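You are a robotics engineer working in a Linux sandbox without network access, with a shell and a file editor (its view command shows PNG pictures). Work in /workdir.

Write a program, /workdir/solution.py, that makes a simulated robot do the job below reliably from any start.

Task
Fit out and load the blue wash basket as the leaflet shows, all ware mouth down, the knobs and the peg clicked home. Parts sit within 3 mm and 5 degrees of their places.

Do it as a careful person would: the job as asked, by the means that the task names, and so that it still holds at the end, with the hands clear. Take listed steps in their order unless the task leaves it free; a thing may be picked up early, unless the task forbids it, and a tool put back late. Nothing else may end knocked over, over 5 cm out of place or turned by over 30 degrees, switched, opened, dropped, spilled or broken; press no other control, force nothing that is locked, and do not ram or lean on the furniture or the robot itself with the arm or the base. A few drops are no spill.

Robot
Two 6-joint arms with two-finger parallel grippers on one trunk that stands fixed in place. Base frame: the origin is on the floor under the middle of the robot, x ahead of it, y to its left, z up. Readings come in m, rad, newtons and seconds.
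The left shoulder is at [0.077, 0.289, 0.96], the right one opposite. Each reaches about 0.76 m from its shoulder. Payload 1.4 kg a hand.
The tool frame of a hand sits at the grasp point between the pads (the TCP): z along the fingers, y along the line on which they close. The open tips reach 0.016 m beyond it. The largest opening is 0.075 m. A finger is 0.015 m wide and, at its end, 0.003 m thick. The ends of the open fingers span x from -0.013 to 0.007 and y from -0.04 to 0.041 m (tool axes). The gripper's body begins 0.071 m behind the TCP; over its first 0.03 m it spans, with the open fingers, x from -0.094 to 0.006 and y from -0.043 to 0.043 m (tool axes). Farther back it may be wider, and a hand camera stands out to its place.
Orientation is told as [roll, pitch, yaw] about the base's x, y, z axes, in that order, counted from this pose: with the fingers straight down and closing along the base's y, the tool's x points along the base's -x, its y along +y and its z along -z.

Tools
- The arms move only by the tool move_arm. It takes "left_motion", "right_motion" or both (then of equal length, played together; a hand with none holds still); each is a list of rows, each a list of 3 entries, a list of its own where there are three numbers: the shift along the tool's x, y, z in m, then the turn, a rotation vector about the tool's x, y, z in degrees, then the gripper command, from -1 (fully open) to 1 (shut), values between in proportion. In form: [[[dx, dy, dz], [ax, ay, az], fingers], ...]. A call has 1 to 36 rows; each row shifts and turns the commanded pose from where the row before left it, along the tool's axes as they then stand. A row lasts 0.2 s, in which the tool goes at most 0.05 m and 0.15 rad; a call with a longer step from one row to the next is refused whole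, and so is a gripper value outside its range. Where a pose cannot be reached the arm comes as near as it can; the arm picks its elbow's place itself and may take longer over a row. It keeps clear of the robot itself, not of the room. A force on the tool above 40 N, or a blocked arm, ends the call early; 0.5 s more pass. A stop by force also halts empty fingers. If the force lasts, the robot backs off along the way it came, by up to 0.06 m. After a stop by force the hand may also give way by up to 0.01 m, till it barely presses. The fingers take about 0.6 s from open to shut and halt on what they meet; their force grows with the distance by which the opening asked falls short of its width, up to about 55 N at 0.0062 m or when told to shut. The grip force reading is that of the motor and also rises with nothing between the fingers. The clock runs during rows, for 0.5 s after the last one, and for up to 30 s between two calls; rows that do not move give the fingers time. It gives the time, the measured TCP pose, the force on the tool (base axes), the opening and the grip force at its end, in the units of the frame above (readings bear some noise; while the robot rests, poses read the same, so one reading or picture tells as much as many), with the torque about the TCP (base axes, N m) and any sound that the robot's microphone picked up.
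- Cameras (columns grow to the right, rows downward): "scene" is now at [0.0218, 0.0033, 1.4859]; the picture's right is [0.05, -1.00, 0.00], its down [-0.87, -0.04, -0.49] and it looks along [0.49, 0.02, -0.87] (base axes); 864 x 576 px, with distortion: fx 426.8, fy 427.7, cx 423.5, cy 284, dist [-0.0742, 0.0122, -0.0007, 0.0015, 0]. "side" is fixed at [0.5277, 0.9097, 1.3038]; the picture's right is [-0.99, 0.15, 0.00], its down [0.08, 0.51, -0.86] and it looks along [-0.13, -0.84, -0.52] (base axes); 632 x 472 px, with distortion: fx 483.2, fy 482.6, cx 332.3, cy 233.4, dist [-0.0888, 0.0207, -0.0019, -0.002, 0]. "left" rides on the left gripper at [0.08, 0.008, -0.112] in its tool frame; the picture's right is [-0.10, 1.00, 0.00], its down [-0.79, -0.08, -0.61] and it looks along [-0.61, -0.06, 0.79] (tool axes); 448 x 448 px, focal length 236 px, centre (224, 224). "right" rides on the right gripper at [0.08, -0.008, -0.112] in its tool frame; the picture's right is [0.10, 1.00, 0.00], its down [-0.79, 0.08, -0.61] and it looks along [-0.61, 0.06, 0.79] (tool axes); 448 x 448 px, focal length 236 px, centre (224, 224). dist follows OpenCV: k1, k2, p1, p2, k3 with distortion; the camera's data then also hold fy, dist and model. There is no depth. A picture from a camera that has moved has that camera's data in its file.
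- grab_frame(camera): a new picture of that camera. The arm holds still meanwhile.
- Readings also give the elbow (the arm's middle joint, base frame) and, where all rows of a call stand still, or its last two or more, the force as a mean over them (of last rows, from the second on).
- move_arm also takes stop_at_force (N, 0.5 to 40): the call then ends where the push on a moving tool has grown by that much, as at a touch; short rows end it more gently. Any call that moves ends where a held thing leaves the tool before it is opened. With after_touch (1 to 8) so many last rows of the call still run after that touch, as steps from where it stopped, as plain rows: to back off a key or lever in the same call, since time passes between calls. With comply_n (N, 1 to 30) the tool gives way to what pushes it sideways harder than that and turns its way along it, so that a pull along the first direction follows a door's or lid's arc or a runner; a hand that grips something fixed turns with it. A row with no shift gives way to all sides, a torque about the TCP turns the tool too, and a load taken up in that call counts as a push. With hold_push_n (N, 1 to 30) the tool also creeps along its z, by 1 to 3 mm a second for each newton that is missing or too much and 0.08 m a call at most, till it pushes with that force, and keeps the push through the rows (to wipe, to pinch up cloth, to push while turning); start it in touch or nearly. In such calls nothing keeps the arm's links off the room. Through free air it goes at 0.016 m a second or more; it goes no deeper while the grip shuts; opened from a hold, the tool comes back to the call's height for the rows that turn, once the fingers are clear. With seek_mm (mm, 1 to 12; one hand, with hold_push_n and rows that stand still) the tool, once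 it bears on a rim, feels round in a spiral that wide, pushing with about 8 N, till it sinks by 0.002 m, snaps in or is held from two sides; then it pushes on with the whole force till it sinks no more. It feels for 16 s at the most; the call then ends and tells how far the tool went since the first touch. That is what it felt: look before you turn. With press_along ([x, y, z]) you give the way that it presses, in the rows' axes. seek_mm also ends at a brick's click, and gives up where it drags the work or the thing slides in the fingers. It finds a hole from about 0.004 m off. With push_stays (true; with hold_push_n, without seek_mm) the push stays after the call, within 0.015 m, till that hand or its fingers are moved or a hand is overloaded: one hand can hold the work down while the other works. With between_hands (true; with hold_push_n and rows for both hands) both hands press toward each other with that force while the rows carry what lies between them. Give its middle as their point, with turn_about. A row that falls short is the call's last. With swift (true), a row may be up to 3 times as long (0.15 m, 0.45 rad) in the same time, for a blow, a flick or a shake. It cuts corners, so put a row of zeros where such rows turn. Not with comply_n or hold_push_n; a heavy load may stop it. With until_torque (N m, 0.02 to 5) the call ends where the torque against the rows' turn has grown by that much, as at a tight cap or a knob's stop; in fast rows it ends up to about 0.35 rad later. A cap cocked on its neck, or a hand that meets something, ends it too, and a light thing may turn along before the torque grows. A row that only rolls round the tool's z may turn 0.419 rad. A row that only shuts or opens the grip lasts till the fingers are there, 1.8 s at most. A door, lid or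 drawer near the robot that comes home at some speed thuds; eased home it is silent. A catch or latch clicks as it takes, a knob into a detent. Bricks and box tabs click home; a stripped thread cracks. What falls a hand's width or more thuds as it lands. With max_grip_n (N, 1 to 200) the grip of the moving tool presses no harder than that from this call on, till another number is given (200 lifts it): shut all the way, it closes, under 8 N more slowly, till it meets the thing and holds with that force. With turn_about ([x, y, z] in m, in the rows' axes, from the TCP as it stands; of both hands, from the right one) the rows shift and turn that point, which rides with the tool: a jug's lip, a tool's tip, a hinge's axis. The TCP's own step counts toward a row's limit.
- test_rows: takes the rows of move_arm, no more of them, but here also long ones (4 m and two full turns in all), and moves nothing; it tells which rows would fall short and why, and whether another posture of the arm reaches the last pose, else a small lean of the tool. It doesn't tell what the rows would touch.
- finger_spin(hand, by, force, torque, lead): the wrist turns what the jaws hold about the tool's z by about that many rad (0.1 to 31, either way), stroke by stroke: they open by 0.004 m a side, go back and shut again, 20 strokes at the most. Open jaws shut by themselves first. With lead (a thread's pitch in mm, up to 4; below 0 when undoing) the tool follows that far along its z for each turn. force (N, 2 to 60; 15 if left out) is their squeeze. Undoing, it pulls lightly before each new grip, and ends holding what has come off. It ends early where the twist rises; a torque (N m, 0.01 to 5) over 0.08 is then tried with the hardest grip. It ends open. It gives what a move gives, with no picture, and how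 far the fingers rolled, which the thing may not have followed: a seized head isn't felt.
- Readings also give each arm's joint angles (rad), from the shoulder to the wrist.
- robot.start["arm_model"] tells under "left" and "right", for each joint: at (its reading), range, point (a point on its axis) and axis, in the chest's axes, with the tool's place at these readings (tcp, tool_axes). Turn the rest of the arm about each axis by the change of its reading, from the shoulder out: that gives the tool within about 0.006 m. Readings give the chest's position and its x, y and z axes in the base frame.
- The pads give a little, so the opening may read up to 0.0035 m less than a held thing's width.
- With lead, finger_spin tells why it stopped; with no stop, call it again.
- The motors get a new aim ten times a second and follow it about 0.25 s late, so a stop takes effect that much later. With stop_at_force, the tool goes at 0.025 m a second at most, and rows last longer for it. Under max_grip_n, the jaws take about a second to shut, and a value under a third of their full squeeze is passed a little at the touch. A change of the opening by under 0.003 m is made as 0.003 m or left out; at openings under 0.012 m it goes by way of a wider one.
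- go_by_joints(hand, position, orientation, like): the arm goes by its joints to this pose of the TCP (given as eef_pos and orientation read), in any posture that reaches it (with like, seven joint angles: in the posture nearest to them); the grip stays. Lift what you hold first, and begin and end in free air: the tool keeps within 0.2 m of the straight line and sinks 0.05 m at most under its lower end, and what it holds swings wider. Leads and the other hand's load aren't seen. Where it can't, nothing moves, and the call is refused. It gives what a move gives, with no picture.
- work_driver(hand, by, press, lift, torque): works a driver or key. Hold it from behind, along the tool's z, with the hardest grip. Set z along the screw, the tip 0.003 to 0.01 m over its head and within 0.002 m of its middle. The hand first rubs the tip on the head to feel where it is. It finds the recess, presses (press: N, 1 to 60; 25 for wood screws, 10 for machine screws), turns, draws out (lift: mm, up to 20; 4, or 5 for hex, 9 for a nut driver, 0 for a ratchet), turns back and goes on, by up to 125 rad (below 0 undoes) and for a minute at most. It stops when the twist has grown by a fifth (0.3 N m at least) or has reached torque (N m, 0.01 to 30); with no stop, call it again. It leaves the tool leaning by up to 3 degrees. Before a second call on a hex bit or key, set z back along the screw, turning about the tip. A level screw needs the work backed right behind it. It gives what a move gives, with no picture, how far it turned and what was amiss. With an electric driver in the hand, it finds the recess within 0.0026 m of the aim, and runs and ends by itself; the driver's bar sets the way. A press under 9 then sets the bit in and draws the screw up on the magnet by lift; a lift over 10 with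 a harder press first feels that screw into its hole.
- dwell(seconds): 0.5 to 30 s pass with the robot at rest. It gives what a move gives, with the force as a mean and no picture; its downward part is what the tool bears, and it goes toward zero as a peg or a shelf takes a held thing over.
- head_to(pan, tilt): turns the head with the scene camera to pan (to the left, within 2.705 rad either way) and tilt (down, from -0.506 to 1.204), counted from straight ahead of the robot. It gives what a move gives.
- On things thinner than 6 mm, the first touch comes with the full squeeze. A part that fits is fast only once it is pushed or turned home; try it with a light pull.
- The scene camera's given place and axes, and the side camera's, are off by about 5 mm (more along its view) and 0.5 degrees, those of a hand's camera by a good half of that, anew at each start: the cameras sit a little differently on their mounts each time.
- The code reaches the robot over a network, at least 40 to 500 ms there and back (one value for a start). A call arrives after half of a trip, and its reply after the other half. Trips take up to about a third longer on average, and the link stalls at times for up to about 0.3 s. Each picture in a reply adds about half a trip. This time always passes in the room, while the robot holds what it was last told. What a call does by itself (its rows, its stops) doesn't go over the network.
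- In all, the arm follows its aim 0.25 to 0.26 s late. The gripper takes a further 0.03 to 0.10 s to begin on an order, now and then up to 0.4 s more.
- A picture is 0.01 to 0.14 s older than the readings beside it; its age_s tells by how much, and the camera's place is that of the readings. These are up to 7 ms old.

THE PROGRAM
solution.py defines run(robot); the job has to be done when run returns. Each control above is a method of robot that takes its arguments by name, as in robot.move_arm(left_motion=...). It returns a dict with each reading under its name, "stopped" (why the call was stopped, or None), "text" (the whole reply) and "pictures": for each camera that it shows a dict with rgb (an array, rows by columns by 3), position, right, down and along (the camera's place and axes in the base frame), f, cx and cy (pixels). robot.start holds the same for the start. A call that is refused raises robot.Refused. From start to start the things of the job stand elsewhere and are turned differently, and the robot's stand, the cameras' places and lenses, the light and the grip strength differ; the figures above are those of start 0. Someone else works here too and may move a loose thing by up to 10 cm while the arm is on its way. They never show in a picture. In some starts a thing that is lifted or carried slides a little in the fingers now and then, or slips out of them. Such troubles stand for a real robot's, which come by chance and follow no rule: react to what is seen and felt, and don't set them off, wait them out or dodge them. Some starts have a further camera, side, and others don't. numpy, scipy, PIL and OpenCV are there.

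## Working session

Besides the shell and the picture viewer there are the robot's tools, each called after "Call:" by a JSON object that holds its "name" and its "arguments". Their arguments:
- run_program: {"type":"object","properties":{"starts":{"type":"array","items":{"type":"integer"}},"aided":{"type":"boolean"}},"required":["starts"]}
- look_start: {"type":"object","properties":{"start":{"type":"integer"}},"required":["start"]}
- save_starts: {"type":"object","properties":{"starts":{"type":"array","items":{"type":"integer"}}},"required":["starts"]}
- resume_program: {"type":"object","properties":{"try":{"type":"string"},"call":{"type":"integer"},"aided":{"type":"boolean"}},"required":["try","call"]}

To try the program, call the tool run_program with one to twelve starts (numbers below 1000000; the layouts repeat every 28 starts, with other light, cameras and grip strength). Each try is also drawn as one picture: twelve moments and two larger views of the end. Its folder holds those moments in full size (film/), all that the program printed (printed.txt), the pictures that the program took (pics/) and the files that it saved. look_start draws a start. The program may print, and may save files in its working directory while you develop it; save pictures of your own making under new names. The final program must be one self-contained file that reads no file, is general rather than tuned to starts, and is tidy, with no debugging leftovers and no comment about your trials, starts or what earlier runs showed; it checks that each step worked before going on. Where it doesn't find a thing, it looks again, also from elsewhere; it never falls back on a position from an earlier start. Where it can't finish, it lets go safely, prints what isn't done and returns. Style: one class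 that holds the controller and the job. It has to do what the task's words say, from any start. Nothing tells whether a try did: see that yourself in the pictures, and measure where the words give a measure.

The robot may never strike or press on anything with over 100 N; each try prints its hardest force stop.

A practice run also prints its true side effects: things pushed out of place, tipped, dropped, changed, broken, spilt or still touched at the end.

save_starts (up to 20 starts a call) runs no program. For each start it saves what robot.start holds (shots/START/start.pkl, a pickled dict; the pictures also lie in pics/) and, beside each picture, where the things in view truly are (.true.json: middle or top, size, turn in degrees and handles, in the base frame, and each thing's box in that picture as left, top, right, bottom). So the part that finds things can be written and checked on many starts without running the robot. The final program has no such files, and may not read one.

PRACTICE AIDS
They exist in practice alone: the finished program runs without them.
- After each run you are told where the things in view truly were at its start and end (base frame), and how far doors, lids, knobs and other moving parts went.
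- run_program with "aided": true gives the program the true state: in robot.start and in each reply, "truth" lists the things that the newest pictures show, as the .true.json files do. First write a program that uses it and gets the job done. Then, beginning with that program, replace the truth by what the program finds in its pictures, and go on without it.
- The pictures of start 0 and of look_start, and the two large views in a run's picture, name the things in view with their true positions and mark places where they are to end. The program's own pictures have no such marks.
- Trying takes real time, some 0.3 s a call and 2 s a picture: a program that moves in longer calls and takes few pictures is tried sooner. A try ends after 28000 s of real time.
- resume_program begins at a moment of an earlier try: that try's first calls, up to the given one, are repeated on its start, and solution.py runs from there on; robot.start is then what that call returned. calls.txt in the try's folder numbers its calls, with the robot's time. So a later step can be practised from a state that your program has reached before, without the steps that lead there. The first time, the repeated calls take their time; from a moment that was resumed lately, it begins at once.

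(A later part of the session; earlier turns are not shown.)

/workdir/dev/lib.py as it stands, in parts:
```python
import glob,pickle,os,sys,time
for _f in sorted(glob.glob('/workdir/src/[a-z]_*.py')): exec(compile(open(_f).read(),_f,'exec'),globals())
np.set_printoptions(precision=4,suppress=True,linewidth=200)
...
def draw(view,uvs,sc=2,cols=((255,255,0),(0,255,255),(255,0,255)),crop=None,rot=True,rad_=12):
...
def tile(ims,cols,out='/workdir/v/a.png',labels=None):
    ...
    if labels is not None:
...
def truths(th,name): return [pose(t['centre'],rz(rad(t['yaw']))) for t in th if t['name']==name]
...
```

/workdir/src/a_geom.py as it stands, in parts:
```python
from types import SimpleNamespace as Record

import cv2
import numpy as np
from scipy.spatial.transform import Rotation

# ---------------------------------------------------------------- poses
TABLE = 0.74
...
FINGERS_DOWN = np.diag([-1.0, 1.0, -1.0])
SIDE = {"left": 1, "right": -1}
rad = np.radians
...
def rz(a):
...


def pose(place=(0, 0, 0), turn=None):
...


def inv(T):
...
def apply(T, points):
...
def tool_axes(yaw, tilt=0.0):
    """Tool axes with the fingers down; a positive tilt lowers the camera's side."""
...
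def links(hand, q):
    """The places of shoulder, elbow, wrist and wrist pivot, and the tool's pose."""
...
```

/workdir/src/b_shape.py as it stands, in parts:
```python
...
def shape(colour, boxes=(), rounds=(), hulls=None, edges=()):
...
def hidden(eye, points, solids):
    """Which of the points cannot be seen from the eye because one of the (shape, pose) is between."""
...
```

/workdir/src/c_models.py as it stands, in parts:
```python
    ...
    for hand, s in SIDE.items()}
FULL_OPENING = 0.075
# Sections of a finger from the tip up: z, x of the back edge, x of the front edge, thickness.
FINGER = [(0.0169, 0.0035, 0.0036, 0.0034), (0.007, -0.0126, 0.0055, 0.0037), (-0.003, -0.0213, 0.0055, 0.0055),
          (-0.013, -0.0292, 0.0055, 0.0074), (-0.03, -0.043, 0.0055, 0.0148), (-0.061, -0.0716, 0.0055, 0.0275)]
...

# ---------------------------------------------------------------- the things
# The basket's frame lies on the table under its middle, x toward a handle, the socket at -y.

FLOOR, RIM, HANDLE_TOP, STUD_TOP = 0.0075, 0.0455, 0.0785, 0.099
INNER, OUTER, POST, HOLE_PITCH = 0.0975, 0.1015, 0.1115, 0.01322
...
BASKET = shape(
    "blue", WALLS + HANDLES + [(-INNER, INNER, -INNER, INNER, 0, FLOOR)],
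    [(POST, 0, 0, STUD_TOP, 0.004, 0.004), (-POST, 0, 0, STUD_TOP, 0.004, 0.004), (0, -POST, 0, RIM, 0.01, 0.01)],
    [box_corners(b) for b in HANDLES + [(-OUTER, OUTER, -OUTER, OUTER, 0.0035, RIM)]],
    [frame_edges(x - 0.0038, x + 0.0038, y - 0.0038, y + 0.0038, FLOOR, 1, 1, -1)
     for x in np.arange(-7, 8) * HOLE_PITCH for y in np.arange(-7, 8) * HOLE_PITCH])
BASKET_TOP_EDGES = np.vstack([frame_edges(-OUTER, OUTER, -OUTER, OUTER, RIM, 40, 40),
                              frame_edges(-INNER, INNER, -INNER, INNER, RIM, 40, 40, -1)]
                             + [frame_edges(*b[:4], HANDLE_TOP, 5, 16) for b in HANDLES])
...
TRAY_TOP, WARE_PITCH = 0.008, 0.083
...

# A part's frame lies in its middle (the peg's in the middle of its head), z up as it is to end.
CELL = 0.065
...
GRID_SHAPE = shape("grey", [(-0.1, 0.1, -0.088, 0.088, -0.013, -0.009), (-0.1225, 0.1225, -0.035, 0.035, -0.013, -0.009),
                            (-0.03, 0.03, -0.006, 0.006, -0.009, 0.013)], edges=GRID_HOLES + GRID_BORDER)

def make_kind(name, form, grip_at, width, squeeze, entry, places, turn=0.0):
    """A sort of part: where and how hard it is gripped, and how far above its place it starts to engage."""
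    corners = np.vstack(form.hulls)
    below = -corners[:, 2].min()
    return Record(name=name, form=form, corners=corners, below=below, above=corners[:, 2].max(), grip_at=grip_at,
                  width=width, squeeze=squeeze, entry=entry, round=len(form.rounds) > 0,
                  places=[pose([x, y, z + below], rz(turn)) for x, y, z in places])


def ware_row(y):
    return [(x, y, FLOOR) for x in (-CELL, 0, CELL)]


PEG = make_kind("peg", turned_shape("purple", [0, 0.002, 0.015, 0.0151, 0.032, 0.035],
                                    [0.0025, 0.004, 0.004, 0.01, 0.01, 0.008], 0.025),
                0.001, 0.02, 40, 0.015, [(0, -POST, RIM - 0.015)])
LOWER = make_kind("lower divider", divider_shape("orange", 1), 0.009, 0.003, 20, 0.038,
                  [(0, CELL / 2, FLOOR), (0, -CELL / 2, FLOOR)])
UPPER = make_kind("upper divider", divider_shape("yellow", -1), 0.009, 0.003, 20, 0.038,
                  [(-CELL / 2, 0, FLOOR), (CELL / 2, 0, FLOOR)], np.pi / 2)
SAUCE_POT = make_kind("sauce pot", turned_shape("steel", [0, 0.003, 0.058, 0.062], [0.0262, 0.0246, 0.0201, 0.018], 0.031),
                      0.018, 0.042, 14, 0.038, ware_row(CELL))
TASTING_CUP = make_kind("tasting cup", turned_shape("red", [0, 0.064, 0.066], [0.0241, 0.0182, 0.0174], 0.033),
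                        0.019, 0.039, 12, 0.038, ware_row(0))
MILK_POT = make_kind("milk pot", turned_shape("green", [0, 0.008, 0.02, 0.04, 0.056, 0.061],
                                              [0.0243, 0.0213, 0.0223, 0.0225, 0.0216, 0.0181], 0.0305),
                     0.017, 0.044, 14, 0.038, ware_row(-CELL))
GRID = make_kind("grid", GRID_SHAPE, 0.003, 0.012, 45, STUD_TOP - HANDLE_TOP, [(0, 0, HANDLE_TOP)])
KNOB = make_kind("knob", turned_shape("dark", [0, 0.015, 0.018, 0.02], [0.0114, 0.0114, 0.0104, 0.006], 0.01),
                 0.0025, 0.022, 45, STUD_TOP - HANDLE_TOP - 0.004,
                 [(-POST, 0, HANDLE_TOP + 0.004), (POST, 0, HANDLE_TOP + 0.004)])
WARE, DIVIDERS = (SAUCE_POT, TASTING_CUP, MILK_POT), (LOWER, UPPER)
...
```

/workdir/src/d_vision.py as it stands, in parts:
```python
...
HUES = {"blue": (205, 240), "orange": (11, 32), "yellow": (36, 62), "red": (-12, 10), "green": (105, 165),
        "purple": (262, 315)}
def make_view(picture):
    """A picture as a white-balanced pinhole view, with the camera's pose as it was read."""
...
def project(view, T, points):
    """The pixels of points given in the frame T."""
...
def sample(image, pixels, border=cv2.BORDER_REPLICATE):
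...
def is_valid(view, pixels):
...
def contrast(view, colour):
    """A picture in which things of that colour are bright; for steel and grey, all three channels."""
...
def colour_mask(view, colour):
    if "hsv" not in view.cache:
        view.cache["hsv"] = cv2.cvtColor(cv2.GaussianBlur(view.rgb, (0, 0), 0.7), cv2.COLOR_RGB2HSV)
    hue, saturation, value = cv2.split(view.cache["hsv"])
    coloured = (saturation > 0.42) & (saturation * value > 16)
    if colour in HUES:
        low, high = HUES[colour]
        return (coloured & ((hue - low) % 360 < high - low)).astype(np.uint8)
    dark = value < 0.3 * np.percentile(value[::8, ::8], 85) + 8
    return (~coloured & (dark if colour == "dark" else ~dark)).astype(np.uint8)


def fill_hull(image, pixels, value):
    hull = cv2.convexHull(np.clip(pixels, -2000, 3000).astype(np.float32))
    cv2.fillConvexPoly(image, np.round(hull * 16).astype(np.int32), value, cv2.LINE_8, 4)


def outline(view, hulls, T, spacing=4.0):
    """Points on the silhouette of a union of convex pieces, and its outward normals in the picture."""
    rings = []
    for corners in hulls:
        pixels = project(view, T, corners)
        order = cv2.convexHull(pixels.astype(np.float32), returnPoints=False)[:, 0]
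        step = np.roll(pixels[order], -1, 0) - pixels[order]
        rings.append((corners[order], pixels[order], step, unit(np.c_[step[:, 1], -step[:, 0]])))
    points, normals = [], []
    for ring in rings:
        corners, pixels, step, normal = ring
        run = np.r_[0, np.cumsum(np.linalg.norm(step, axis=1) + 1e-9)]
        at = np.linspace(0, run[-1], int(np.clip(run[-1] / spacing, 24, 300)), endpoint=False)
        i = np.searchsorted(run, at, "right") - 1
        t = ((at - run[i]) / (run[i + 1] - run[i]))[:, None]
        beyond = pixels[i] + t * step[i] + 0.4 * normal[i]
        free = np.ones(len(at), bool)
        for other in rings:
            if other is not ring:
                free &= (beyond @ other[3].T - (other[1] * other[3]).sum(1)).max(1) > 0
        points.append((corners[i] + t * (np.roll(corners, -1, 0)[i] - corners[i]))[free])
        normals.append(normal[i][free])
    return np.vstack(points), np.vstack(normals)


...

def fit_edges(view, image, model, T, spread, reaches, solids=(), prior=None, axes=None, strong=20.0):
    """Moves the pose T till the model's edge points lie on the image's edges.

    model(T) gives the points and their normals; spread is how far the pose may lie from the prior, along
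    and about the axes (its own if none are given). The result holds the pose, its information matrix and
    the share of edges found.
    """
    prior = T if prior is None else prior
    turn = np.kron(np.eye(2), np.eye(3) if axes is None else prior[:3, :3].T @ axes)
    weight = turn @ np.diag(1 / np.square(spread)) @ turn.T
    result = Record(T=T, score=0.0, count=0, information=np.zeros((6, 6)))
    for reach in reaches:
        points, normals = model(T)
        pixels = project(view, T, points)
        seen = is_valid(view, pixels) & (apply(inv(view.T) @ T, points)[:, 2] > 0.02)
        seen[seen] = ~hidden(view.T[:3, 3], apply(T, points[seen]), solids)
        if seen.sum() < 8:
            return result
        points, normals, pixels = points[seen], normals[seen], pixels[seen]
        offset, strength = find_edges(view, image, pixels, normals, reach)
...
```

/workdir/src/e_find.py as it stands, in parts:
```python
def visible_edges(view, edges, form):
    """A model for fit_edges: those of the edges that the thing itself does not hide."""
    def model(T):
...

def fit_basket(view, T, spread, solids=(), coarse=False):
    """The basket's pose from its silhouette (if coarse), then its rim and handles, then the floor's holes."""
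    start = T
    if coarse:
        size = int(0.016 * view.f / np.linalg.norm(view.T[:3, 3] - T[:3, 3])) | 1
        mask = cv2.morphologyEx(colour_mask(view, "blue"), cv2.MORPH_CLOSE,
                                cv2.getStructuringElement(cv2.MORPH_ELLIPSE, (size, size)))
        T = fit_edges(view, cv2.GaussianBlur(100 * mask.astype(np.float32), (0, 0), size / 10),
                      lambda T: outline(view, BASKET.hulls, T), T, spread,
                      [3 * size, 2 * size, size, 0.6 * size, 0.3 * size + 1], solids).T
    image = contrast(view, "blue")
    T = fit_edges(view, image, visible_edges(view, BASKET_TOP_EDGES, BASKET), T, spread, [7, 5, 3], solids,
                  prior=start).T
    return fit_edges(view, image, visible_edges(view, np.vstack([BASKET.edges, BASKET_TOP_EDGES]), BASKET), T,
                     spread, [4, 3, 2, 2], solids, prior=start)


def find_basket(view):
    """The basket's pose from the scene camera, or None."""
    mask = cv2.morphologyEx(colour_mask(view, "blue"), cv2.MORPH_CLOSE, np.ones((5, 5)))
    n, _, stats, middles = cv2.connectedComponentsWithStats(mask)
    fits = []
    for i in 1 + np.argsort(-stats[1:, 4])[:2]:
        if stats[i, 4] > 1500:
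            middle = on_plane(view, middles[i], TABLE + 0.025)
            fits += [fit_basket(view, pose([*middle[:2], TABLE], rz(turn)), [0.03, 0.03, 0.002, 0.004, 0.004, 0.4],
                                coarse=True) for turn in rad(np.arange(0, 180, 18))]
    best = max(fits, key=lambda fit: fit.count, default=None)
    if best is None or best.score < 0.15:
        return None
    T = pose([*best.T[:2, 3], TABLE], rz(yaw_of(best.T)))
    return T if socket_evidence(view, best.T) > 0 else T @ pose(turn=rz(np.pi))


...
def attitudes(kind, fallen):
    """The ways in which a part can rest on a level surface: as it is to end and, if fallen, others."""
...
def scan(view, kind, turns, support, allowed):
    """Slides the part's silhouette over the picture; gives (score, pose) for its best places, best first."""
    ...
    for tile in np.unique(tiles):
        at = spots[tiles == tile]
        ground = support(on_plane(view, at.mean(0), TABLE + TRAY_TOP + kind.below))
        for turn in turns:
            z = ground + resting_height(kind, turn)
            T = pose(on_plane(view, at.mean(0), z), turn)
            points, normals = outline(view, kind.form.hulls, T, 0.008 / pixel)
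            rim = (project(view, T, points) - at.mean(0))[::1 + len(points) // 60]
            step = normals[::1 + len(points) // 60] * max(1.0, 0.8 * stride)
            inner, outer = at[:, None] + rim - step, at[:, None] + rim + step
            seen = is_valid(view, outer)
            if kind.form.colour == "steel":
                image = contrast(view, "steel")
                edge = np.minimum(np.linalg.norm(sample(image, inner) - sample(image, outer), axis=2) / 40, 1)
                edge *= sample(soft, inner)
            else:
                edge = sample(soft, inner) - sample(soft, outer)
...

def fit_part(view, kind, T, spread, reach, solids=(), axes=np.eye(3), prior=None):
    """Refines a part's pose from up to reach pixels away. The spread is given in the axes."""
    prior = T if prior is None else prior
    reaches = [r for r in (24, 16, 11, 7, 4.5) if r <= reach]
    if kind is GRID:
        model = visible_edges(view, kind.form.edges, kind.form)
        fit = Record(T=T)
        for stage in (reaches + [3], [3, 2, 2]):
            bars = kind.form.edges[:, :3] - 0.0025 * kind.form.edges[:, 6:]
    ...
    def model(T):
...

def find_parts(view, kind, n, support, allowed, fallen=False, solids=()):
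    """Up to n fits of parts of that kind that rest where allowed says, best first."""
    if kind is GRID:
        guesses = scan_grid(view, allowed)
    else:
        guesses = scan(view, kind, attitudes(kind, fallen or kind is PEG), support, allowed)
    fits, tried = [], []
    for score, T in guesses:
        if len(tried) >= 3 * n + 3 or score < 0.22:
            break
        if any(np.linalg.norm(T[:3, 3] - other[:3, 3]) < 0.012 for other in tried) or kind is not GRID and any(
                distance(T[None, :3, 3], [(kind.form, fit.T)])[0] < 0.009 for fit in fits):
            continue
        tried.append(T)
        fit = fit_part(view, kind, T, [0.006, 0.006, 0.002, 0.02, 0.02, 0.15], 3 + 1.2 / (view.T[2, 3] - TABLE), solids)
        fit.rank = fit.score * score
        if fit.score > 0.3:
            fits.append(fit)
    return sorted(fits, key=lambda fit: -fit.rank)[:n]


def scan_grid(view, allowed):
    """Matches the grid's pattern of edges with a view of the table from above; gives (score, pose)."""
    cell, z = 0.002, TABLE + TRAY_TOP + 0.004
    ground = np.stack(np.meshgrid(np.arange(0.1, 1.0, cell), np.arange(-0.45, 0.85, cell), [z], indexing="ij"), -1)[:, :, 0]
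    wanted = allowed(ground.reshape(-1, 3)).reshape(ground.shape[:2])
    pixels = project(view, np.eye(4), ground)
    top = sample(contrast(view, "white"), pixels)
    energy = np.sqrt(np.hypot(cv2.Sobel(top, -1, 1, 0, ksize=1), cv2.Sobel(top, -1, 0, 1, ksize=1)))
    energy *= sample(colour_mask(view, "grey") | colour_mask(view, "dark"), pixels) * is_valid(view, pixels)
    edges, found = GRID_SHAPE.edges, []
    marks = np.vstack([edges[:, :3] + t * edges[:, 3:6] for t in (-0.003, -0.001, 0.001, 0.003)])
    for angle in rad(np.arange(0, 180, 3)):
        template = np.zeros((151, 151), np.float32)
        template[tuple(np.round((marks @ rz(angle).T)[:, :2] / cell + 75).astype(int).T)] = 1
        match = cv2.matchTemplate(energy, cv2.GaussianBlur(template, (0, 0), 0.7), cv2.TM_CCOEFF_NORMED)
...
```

```bash
cd /workdir; python3 - <<'E'
import re
p='src/d_vision.py'; s=open(p).read()
old=s[s.index("    dark = value < 0.3"):s.index("def fill_hull")]
new='''    if colour != "dark":
        return (~coloured).astype(np.uint8)
    size = int(0.045 * view.f / (view.T[2, 3] - TABLE)) | 1
    around = cv2.morphologyEx(cv2.blur(value, (5, 5)), cv2.MORPH_CLOSE, np.ones((size, size)))
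    return (~coloured & (value < 0.55 * around) & (value < 0.6 * np.percentile(value[::8, ::8], 85))).astype(np.uint8)


'''
s=s.replace(old,new)
s=s.replace('''def outline(view''','''def without(view, hulls, T):
    """The view with the silhouette of those convex pieces left out."""
    covered = np.zeros_like(view.valid)
    for corners in hulls:
        if apply(inv(view.T) @ T, corners)[:, 2].min() > 0.01:
            fill_hull(covered, project(view, T, corners), 1)
    return Record(**{**vars(view), "valid": view.valid * (1 - cv2.dilate(covered, np.ones((3, 3))))})


def outline(view''')
open(p,'w').write(s)
p='src/e_find.py'; s=open(p).read()
old=s[s.index("def find_parts"):s.index("def scan_grid")]
new='''def find_part(view, kind, support, allowed, known=(), fallen=False):
    """The best fit of a part of that kind that rests where allowed says and is none of the known solids."""
    colour = kind.form.colour
    for form, T in known:
        if form.colour == colour or colour not in HUES and form in (GRID.form, KNOB.form, SAUCE_POT.form):
            view = without(view, form.hulls, T)
    if kind is GRID:
        guesses = scan_grid(view, allowed)
    else:
        guesses = scan(view, kind, attitudes(kind, fallen), support, allowed)
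    fits, tried = [], []
    for score, T in guesses:
        if len(tried) > 4 + 6 * fallen or score < 0.2:
            break
        if all(np.linalg.norm(T[:3, 3] - other[:3, 3]) > 0.012 or T[:3, 2] @ other[:3, 2] < 0.9 for other in tried):
            tried.append(T)
            fit = fit_part(view, kind, T, [0.006, 0.006, 0.002, 0.02, 0.02, 0.15], 3 + 1.2 / (view.T[2, 3] - TABLE), known)
            fit.rank = fit.score * score
            fits.append(fit)
    return max((fit for fit in fits if fit.score > 0.3), key=lambda fit: fit.rank, default=None)


'''
s=s.replace(old,new)
s=s.replace('''    energy *= sample(colour_mask(view, "grey") | colour_mask(view, "dark"), pixels) * is_valid(view, pixels)''','''    energy *= sample(colour_mask(view, "grey") * view.valid, pixels, cv2.BORDER_CONSTANT)''')
s=s.replace('''max(1.0, 0.8 * stride)''','''max(1.0, 0.7 * stride)''')
open(p,'w').write(s)
E
cat > dev/s1.py <<'E'
from lib import *
import json
def scenes():
    for s in (2,3,7,13,14,21):
        L=pickle.load(open(f'runs/008_start{s}/log.pkl','rb')); yield s,make_view(L[0]['pic']),L[0]['truth']
    for s in map(int,sys.argv[1:]):
        yield s,make_view(pickle.load(open(f'shots/{s}/start.pkl','rb'))['pictures']['scene']),json.load(open(glob.glob(f'shots/{s}/pics/*scene.true.json')[0]))['things']
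NAME={'grid':'hold-down grid','knob':'lock knob'}; ims=[]
for s,v,th in scenes():
    t=time.time(); B=find_basket(v); b=truths(th,'wash basket')[0]@pose([0,.01,0]); out=[s,'B',np.round((B-b)[:2,3]*1000)]; uv=[]
    x0=min(t['centre'][0] for t in th if t['name']=='milk pot')-.083
    allowed=lambda P:(P[...,0]>x0-.16)&(P[...,0]<x0+.26)&(P[...,1]>-.5)&(P[...,1]<.65)&(np.abs(apply(inv(B),P)[...,:2]).max(-1)>.11)
    known=[(BASKET,B)]
    for k in (TASTING_CUP,MILK_POT,LOWER,UPPER,GRID,SAUCE_POT,PEG,KNOB):
        n=len(k.places); tr=truths(th,NAME.get(k.name,k.name)); out+=['|',k.name[:2]]
        for i in range(n+1):
            f=find_part(v,k,lambda p:TABLE+TRAY_TOP,allowed,known,k is PEG)
            if f is None: break
            out.append('%d/%d'%(f.rank*100,min([np.linalg.norm((f.T-T)[:2,3]-(B-b)[:2,3])*1000 for T in tr]+[999])))
            if i<n: known.append((k.form,f.T)); uv.append(f.pixels)
    print(*out,round(time.time()-t,1),flush=True); c=project(v,B,np.zeros(3)); ims.append(draw(v,[np.vstack(uv)],1.4,crop=(c[0]-260,c[1]-110,520,230),rad_=5))
tile(ims[:6],2)
E
export OMP_NUM_THREADS=1; python3 dev/s1.py
```

```text
2 B [4. 7.] | ta 75/0 74/0 69/0 | mi 48/1 45/1 38/1 | lo 56/4 47/4 | up 50/5 47/7 | gr 35/7 | sa 90/0 88/1 55/1 36/195 | pe 30/999 | kn 77/111 65/3 36/162 9.1
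3 B [-7.  3.] | ta 83/4 74/3 54/4 | mi 32/4 33/4 34/2 | lo 49/1 48/1 | up 37/1 30/1 | gr 38/4 | sa 93/2 88/3 47/230 44/199 | pe 24/999 | kn 78/153 78/1 45/154 8.9
7 B [-4. -7.] | ta 76/4 69/3 68/2 | mi 56/5 53/5 44/4 | lo 72/1 62/1 | up 61/1 61/3 | gr 42/2 | sa 93/4 89/3 63/6 36/48 | pe 33/999 | kn 79/227 76/2 38/209 8.3
13 B [-12. -14.] | ta 70/4 67/4 55/3 | mi 47/6 46/4 45/6 | lo 59/3 64/2 | up 57/3 42/2 | gr 51/0 | sa 66/5 66/3 52/6 29/45 | pe 35/999 | kn 77/113 43/3 31/205 8.4
14 B [-4. -4.] | ta 80/2 80/2 69/1 | mi 44/2 39/2 38/1 | lo 55/5 49/5 | up 49/5 39/6 | gr 32/6 | sa 92/1 87/1 46/505 47/2 | pe 19/999 | kn 78/74 75/0 59/174 8.6
21 B [ 4. -3.] | ta 79/0 72/1 59/2 | mi 55/3 49/3 45/2 | lo 58/3 49/3 | up 49/5 33/6 | gr 50/3 | sa 83/2 77/1 44/3 43/43 | pe 26/999 | kn 49/2 38/187 37/56 9.6
```

View /workdir/v/a.png

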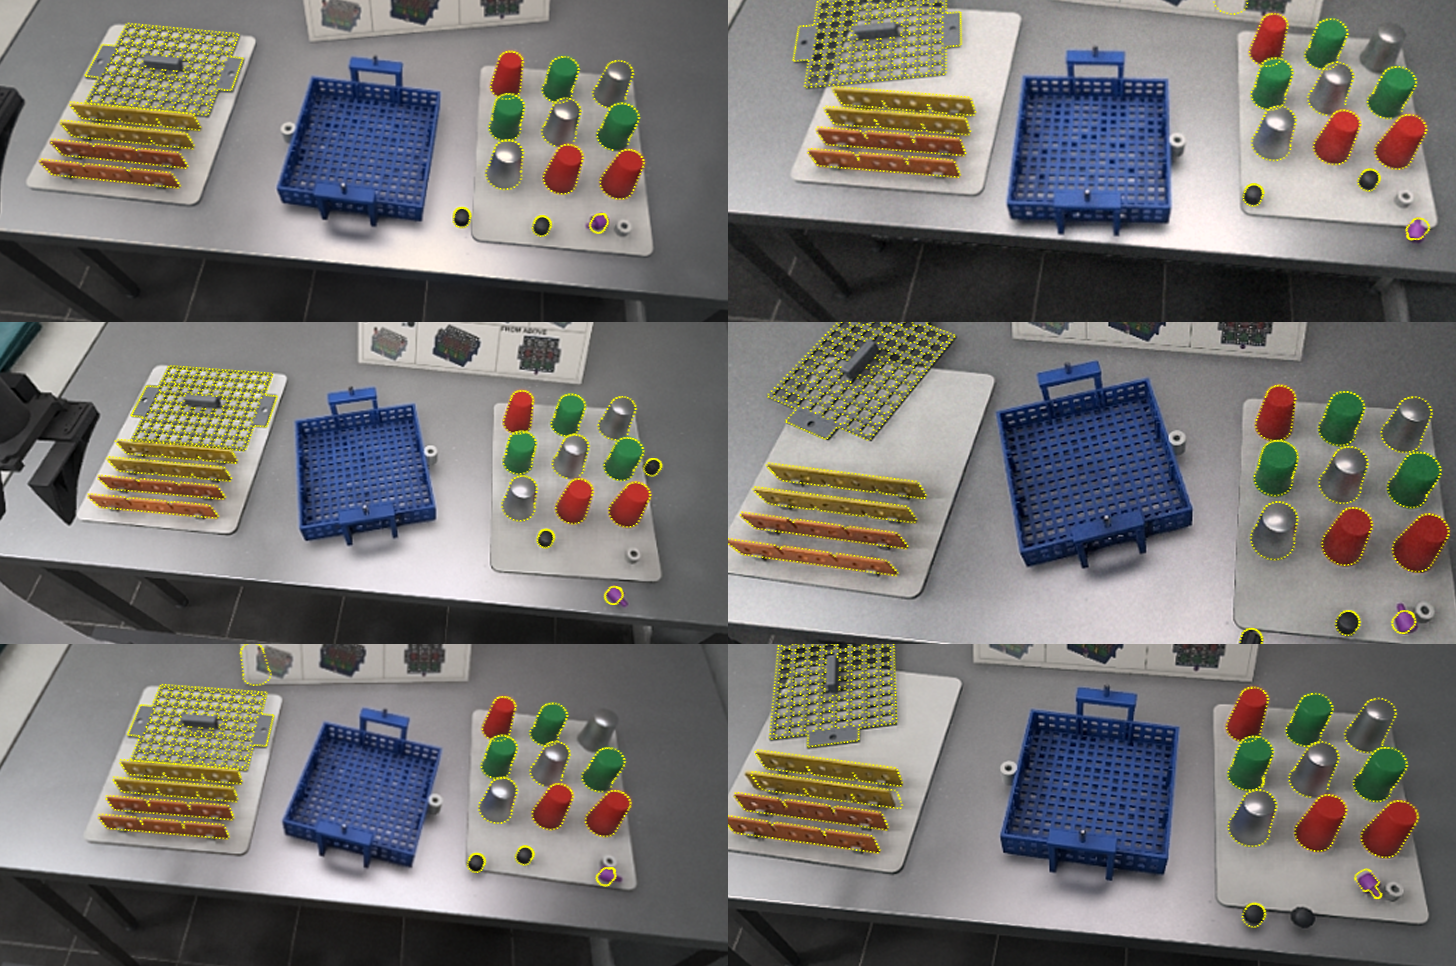

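```bash
cd /workdir; cat > dev/s2.py <<'E'
from lib import *
import json
def scenes():
    for s in (2,3,7,13,14,21):
        L=pickle.load(open(f'runs/008_start{s}/log.pkl','rb')); yield s,make_view(L[0]['pic']),L[0]['truth']
    for s in (0,1,4,5,9,10,11,12,15,19,20,22,23,26):
        yield s,make_view(pickle.load(open(f'shots/{s}/start.pkl','rb'))['pictures']['scene']),json.load(open(glob.glob(f'shots/{s}/pics/*scene.true.json')[0]))['things']
ims=[]
for s,v,th in scenes():
    cups=[(k.form,T) for k in WARE for T in truths(th,k.name)]; c=np.mean([T[:3,3] for _,T in cups],0)
    allowed=lambda P:(P[...,0]>c[0]-.27)&(P[...,0]<c[0]+.14)&(np.abs(P[...,1]-c[1])<.2)
    known=[x for x in cups if x[0] is SAUCE_POT.form]; out=[s]
    for i in range(3):
        f=find_part(v,KNOB,lambda p:TABLE+TRAY_TOP,allowed,known)
        if f is None: break
        known.append((KNOB.form,f.T)); out.append('%d(%d) %s'%(f.rank*100,f.score*100,np.round((f.T[:2,3]-c[:2])*1000)))
    print(*out); p=project(v,np.eye(4),c+[-.13,0,-.03]); crop=(p[0]-90,p[1]-50,180,90)
    a=draw(v,[np.argwhere(colour_mask(v,'dark'))[::3,::-1]],2,crop=crop,rad_=4); ims.append(a)
tile(ims,4)
E
sed -i 's/value < 0.55 \* around/value < 0.6 * around/' src/d_vision.py; export OMP_NUM_THREADS=1; python3 dev/s2.py
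```

```text
2 77(98) [-163.   36.] 65(97) [-160.  147.] 14(34) [-6. 79.]
3 79(97) [-139.  -35.] 78(97) [-176.  115.]
7 79(98) [-142.   32.] 77(89) [   5. -145.]
13 75(95) [-190.  -17.] 42(65) [-220.   90.] 32(58) [  79. -118.]
14 78(97) [-167.   43.] 75(97) [-186.  115.] 32(72) [-108.  182.]
21 47(75) [-202.   80.] 42(70) [-201.   23.] 12(43) [-273. -182.]
0 85(98) [-182.  122.] 81(98) [-175.   22.] 19(43) [-270. -166.]
1 83(97) [-231.  116.] 80(96) [-173.  -31.]
4 85(96) [-190.  148.] 68(94) [-191.  -12.] 29(61) [-49. 101.]
5 72(93) [-204.   41.] 20(50) [-152.  -53.] 26(59) [-173.  -52.]
9 86(97) [-160.   94.] 55(72) [-213.   58.]
10 86(98) [-191.    6.] 73(99) [-193.   90.] 28(68) [-121.  191.]
11 77(98) [-146.  -54.] 76(97) [-152.  107.]
12 73(94) [-212.   76.] 53(81) [-212.   24.] 30(63) [-112.   66.]
15 62(80) [-194.  131.] 49(69) [-190.    4.] 21(48) [-94. 183.]
19 84(97) [-167.   40.] 60(87) [-209.   -4.] 13(31) [-15.  81.]
20 71(97) [-150.    6.] 54(80) [-195.  151.] 20(48) [-269. -172.]
22 75(94) [-221.   32.] 26(61) [ 34. -91.] 17(45) [104.  34.]
23 73(97) [-164.   86.] 61(85) [-190.  -77.]
26 81(97) [-201.  143.] 29(54) [-129.  -85.] 23(50) [-127. -161.]
```

View /workdir/v/a.png

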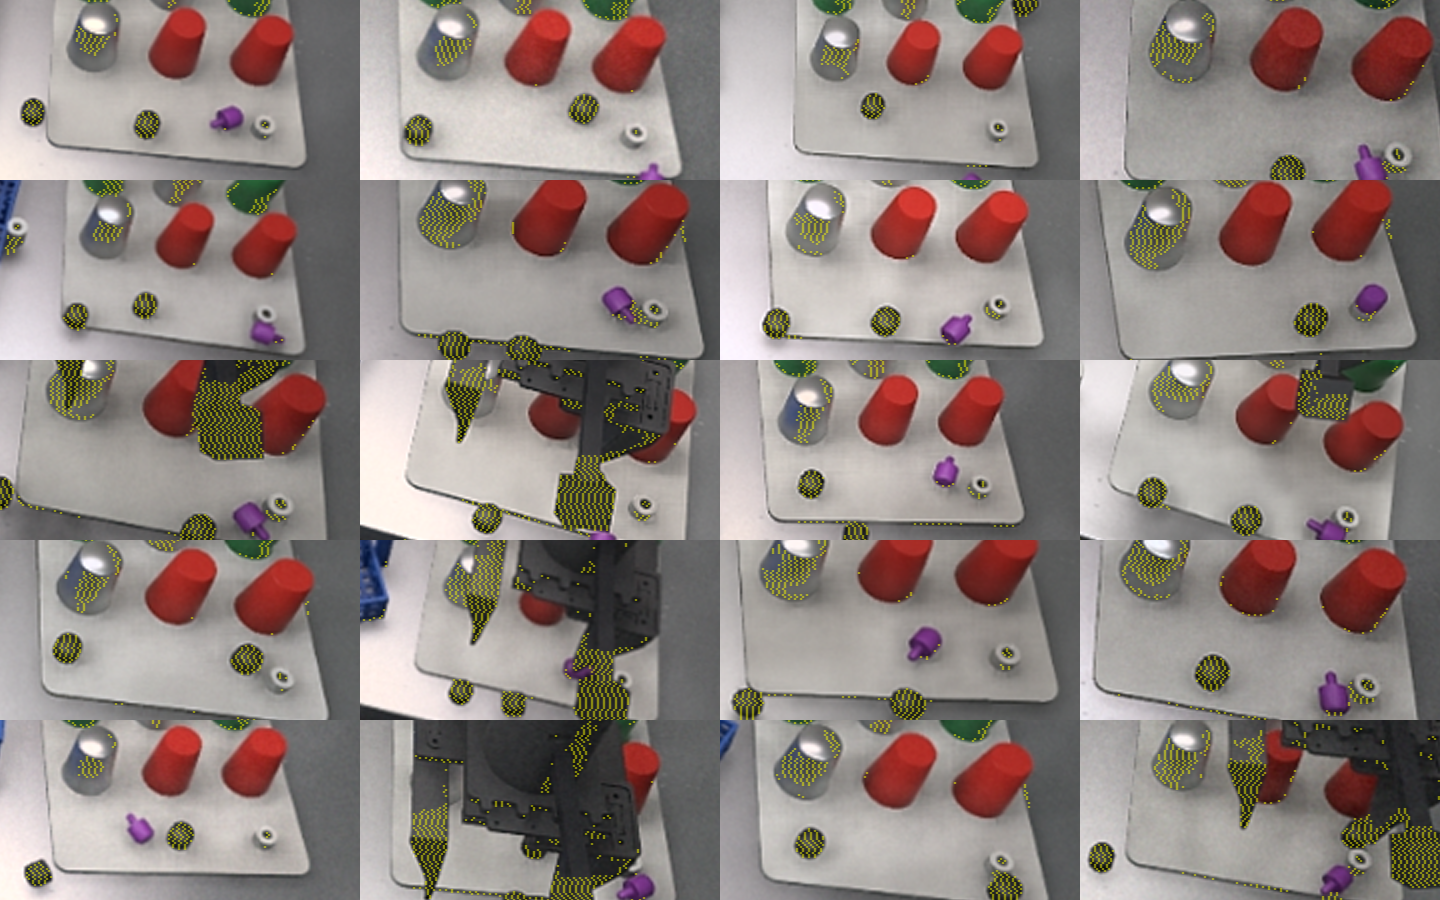

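```bash
cd /workdir; python3 - <<'E'
p='src/d_vision.py'; s=open(p).read()
old=s[s.index("def fit_edges"):s.index("    for reach in reaches:")]
new='''def doubt(shift, turn, T=None):
    """A pose's covariance from its spread along and about its own axes or, with T, those that T is given in."""
    axes = np.eye(6) if T is None else np.kron(np.eye(2), T[:3, :3].T)
    return axes @ np.diag(np.r_[np.ones(3) * shift, np.ones(3) * turn] ** 2) @ axes.T


def fit_edges(view, image, model, T, covariance, reaches, solids=(), prior=None, strong=20.0):
    """Moves the pose T till the model's edge points lie on the image's edges.

    model(T) gives the points and their normals; the covariance tells how far the pose may lie from the prior.
    The result holds the pose, the information that the image gave, and the share of the edges found.
    """
    prior, weight = T if prior is None else prior, np.linalg.inv(covariance)
    result = Record(T=T, score=0.0, count=0, information=np.zeros((6, 6)))
'''
s=s.replace(old,new)
open(p,'w').write(s)

p='src/e_find.py'; s=open(p).read()
s=s.replace("def fit_basket(view, T, spread,","def fit_basket(view, T, covariance,").replace("outline(view, BASKET.hulls, T), T, spread,","outline(view, BASKET.hulls, T), T, covariance,")
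old=s[s.index("    T = fit_edges(view, image, visible_edges(view, BASKET_TOP"):s.index("def find_basket")]
new='''    rim = fit_edges(view, image, visible_edges(view, BASKET_TOP_EDGES, BASKET), T, covariance, [7, 5, 3], solids, start)
    fit = fit_edges(view, image, visible_edges(view, np.vstack([BASKET.edges, BASKET_TOP_EDGES]), BASKET), rim.T,
                    covariance, [4, 3, 2, 2], solids, start)
    fit.rim = rim.score
    return fit


'''
s=s.replace(old,new)
s=s.replace("[0.03, 0.03, 0.002, 0.004, 0.004, 0.4],\n                                coarse=True)","\n                                doubt([0.03, 0.03, 0.002], [0.004, 0.004, 0.4]), coarse=True)\n                    ").replace("rz(turn)), \n","rz(turn)),\n")
old=s[s.index("def fit_part"):s.index("def scan_grid")]
new='''def fit_part(view, kind, T, covariance, reach, solids=()):
    """Refines a part's pose from up to reach pixels away."""
    reaches, colour = [r for r in (24, 16, 11, 7, 4.5) if r <= reach] + [3], kind.form.colour
    fit = Record(T=T)
    if kind is GRID:
        edges = kind.form.edges
        for stage in (reaches, [3, 2, 2]):
            bars = edges[:, :3] - 0.0025 * edges[:, 6:]
            pixels = project(view, fit.T, bars)
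            pixels = pixels[is_valid(view, pixels) & ~hidden(view.T[:3, 3], apply(fit.T, bars), solids)]
            grey = np.median(sample(view.rgb, pixels), axis=0) if len(pixels) else 0
            image = -np.sqrt(((contrast(view, "grey") - grey) ** 2).sum(2) + 25)
            fit = fit_edges(view, image, visible_edges(view, edges, kind.form), fit.T, covariance, stage, solids, T, 14)
    else:
        for stage, image in ((reaches, colour), ([2.5, 2], "steel" if kind in WARE else colour)):
            fit = fit_edges(view, contrast(view, image), lambda T: outline(view, kind.form.hulls, T, 2.5), fit.T,
                            covariance, stage, solids, T, 14)
        if fit.count:
            inside = fit.pixels - fit.normals * (3 if kind.round else 1.2) * min(1, 0.3 / (view.T[2, 3] - TABLE) + 0.2)
            inside = inside[is_valid(view, inside)]
            fit.score *= min(1, 1.4 * sample(colour_mask(view, colour), inside).sum() / max(1, len(inside)))
    fit.covariance = np.linalg.inv(np.linalg.inv(covariance) + fit.information)
    return fit


def track_part(view, kind, T, covariance, solids=()):
    """The best fit near the expected pose, trying farther from it when the near fit is not a clear one."""
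    fit = fit_part(view, kind, T, covariance, 7, solids)
    for reach, widen in ((11, 3), (24, 6)):
        if fit.score < 0.7:
            other = fit_part(view, kind, T, covariance * widen**2, reach, solids)
            other = fit_part(view, kind, other.T, covariance, 3, solids)
            fit = other if other.score > 1.1 * fit.score + 0.02 else fit
    return fit


def find_part(view, kind, support, allowed, known=(), fallen=False):
    """Fits of a part of that kind that rests where allowed says and is none of the known solids, best first."""
    colour, height = kind.form.colour, view.T[2, 3] - TABLE
    for form, T in known:
        if form.colour == colour or colour not in HUES and form.colour in ("grey", "dark", "steel"):
            view = without(view, form.hulls, T)
    guesses = scan_grid(view, allowed) if kind is GRID else scan(view, kind, attitudes(kind, fallen), support, allowed)
    fits, tried, lean = [], [], 0.25 if fallen and height < 0.4 else 0.02
    for score, T in guesses:
        if len(tried) > 4 + 8 * fallen or score < 0.2:
            break
        if all(np.linalg.norm(T[:3, 3] - other[:3, 3]) > 0.012 or T[:3, 2] @ other[:3, 2] < 0.85 for other in tried):
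            tried.append(T)
            fit = fit_part(view, kind, T, doubt([0.006, 0.006, 0.003], [lean, lean, 0.2], T), 3 + 1.2 / height, known)
            fit.rank = fit.score * score
            fits.append(fit)
    return sorted((fit for fit in fits if fit.score > 0.3), key=lambda fit: -fit.rank)


'''
s=s.replace(old,new)
open(p,'w').write(s)

p='src/c_models.py'; s=open(p).read()
s=s.replace('''

# ---------------------------------------------------------------- the things
''','''

def hand_spheres(hand, opening):
    """Spheres (x, y, z, radius) that stand for the fingers, the gripper's body and the camera."""
    table, spheres = np.array(FINGER[::-1]), []
    for z in (0.016, 0.012, 0.007, 0, -0.008, -0.016, -0.026, -0.04, -0.055):
        back, front, thickness = (np.interp(z, table[:, 0], table[:, i]) for i in (1, 2, 3))
        spheres += [(x, s * (opening / 2 + y), z, 0.001) for s in (1, -1)
                    for x, y in ((back, 0.001), (front, 0.001), (front, thickness))]
    spheres += [(x, y, -0.083, 0.016) for x in (-0.082, -0.044, -0.006) for y in (-0.032, 0, 0.032)]
    spheres += [(-0.044, 0, z, 0.036) for z in (-0.115, -0.15, -0.18)]
    spheres += [(x, 0, -0.125, 0.015) for x in (0.01, 0.035, 0.06)] + [(0.088, 0.008 * SIDE[hand], -0.128, 0.018)]
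    return np.array(spheres)


def arm_spheres(hand, q):
    """Spheres round the wrist's motors and the forearm, in the base frame."""
    _, elbow, wrist, pivot, T = links(hand, q)
    outward = rz(-SIDE[hand] * q[5]).T @ [1, 0, 0] @ (T[:3, :3] @ FINGERS_DOWN).T
    return np.array([[*wrist, 0.05], [*(wrist + elbow) / 2, 0.055], [*(pivot + 0.06 * outward), 0.04],
                     [*(pivot + 0.06 * outward + 0.6 * (wrist - pivot)), 0.04]])


# ---------------------------------------------------------------- the things
''')
old=s[s.index("def make_kind"):s.index("def ware_row")]
new='''def grasp(height, tilt, along=0.0, yaw=0.0):
    """The tool's pose in a part's frame, with the pads at that height and so far along it toward the camera."""
    return pose(turn=rz(yaw)) @ pose([-along, 0, height], tool_axes(0, rad(tilt))) @ pose(-PAD)


def make_kind(name, form, grip_at, width, squeeze, entry, places, turn=0.0):
    """A sort of part: where and how hard it is gripped, and how far above its place it starts to engage."""
    corners, is_round = np.vstack(form.hulls), len(form.rounds) > 0
    if is_round:
        tilts = [-135, -55, -50, -45, -35, -20, -10, 0, 10, 18, 25, 31, 36, 40, 43, 46, 52, 58, 64, 135]
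        grasps = [(grasp(grip_at * np.sign(90 - abs(tilt)), tilt), width) for tilt in tilts]
    else:
        along = 0.02 if width < 0.005 else 0.0
        grasps = [(grasp(grip_at, tilt, along), width) for tilt in (-10, 0, 10, 18, 25, 31, 36, 40)]
        if form is GRID_SHAPE:
            grasps += [(grasp(grip_at, tilt, yaw=np.pi / 2), 0.06) for tilt in (0, 10, 18, 25, 31, 36, 40)]
    below = -corners[:, 2].min()
    return Record(name=name, form=form, corners=corners, below=below, above=corners[:, 2].max(), round=is_round,
                  grasps=grasps, spins=[pose(turn=rz(a)) for a in rad(np.arange(0, 360, 10 if is_round else 180))],
                  squeeze=squeeze, entry=entry, places=[pose([x, y, z + below], rz(turn)) for x, y, z in places])


'''
s=s.replace(old,new)
s=s.replace("FULL_OPENING = 0.075\n","FULL_OPENING = 0.075\nPAD = np.array([-0.0005, 0, 0.009])\n")
s=s.replace('''# A part's frame lies''','''# Room that the hands keep out of: the robot's stand; the table, the leaflet and the wall, from the ware tray.
STAND = shape("grey", [(-0.4, 0.2, -0.6, 0.6, 0, 0.905)])
SURROUNDINGS = shape("grey", [(-0.29, 0.5, -0.5, 1.2, -0.1, 0), (0.135, 0.5, -0.15, 0.45, 0, 0.3),
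                              (-0.6, 0.5, -0.6, -0.33, 0, 0.8)])

# A part's frame lies''')
open(p,'w').write(s)
E
python3 - <<'E'
import re
p='/workdir/src/a_geom.py'; s=open(p).read()
s=s.replace('''from types import SimpleNamespace as Record

import cv2
import numpy as np
from scipy.spatial.transform import Rotation
''','''"""Fits out and loads the wash basket: peg, dividers, ware mouth down, hold-down grid and lock knobs."""
import cv2
import numpy as np
from scipy.spatial.transform import Rotation
from types import SimpleNamespace as Record
''')
open(p,'w').write(s)
p='/workdir/dev/lib.py'; s=open(p).read()
s=s.replace("for _f in sorted(glob.glob('/workdir/src/[a-z]_*.py')): exec(compile(open(_f).read(),_f,'exec'),globals())","_f='/workdir/dev/_all%d.py'%(os.getpid()%4); _s=''.join(open(f).read() for f in sorted(glob.glob('/workdir/src/[a-z]_*.py'))); open(_f,'w').write(_s); exec(compile(_s,_f,'exec'),globals())")
open(p,'w').write(s)
E
python3 -c "
from types import SimpleNamespace as R
import numpy as np
a=R(name='a',x=np.zeros(3)); b=R(name='b',x=np.ones(3)); print(a in (b,a))
c=R(name='a',x=np.zeros(3))
try: print(c in (a,))
except Exception as e: print(e)
"; df -h /workdir | tail -1; python3 - <<'E'
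import pickle
d=pickle.load(open('/workdir/shots/0/start.pkl','rb')); print(d.keys()); print(d['text'][-900:] if 'text' in d else '')
E
```

```text
True
The truth value of an array with more than one element is ambiguous. Use a.any() or a.all()
/dev/vda        252G  2.4G   79G   3% /
dict_keys(['stopped', 'text', 'clock', 'left_eef_pos', 'left_orientation', 'left_wrist_force', 'left_ft_torque', 'left_grip_width', 'left_finger_force', 'left_joint angles', 'left_elbow', 'right_eef_pos', 'right_orientation', 'right_wrist_force', 'right_ft_torque', 'right_grip_width', 'right_finger_force', 'right_joint angles', 'right_elbow', 'chest position', 'chest axes', 'head pan, tilt', 'pictures', 'arm_model'])
clock: 0.0
left_eef_pos: [0.3194, 0.1021, 0.9734]
left_orientation: [0.007, -0.007, -0.002]
left_wrist_force: [0.1, 0.1, -0.3]
left_ft_torque: [0.02, 0.0, 0.03]
left_grip_width: 0.075
left_finger_force: 0.1
left_joint angles: [0.583, 0.346, 0.0, 1.443, 1.351, 1.58, 0.581]
left_elbow: [0.1511, 0.2399, 1.2081]
right_eef_pos: [0.2481, -0.4818, 0.9981]
right_orientation: [-0.011, -0.004, -0.003]
right_wrist_force: [1.1, 0.2, 0.8]
right_ft_torque: [-0.01, 0.0, 0.0]
right_grip_width: 0.075
right_finger_force: 0.0
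right_joint angles: [-0.661, 0.079, 0.0, 1.672, 1.381, 1.576, -0.658]
right_elbow: [0.092, -0.3249, 1.223]
chest position: [0.0001, -0.0, 0.96]
chest axes: [[1.0, 0.0, 0.0], [0.0, 1.0, 0.0], [0.0, 0.0, 1.0]]
head pan, tilt: [0.049, 1.056]
```

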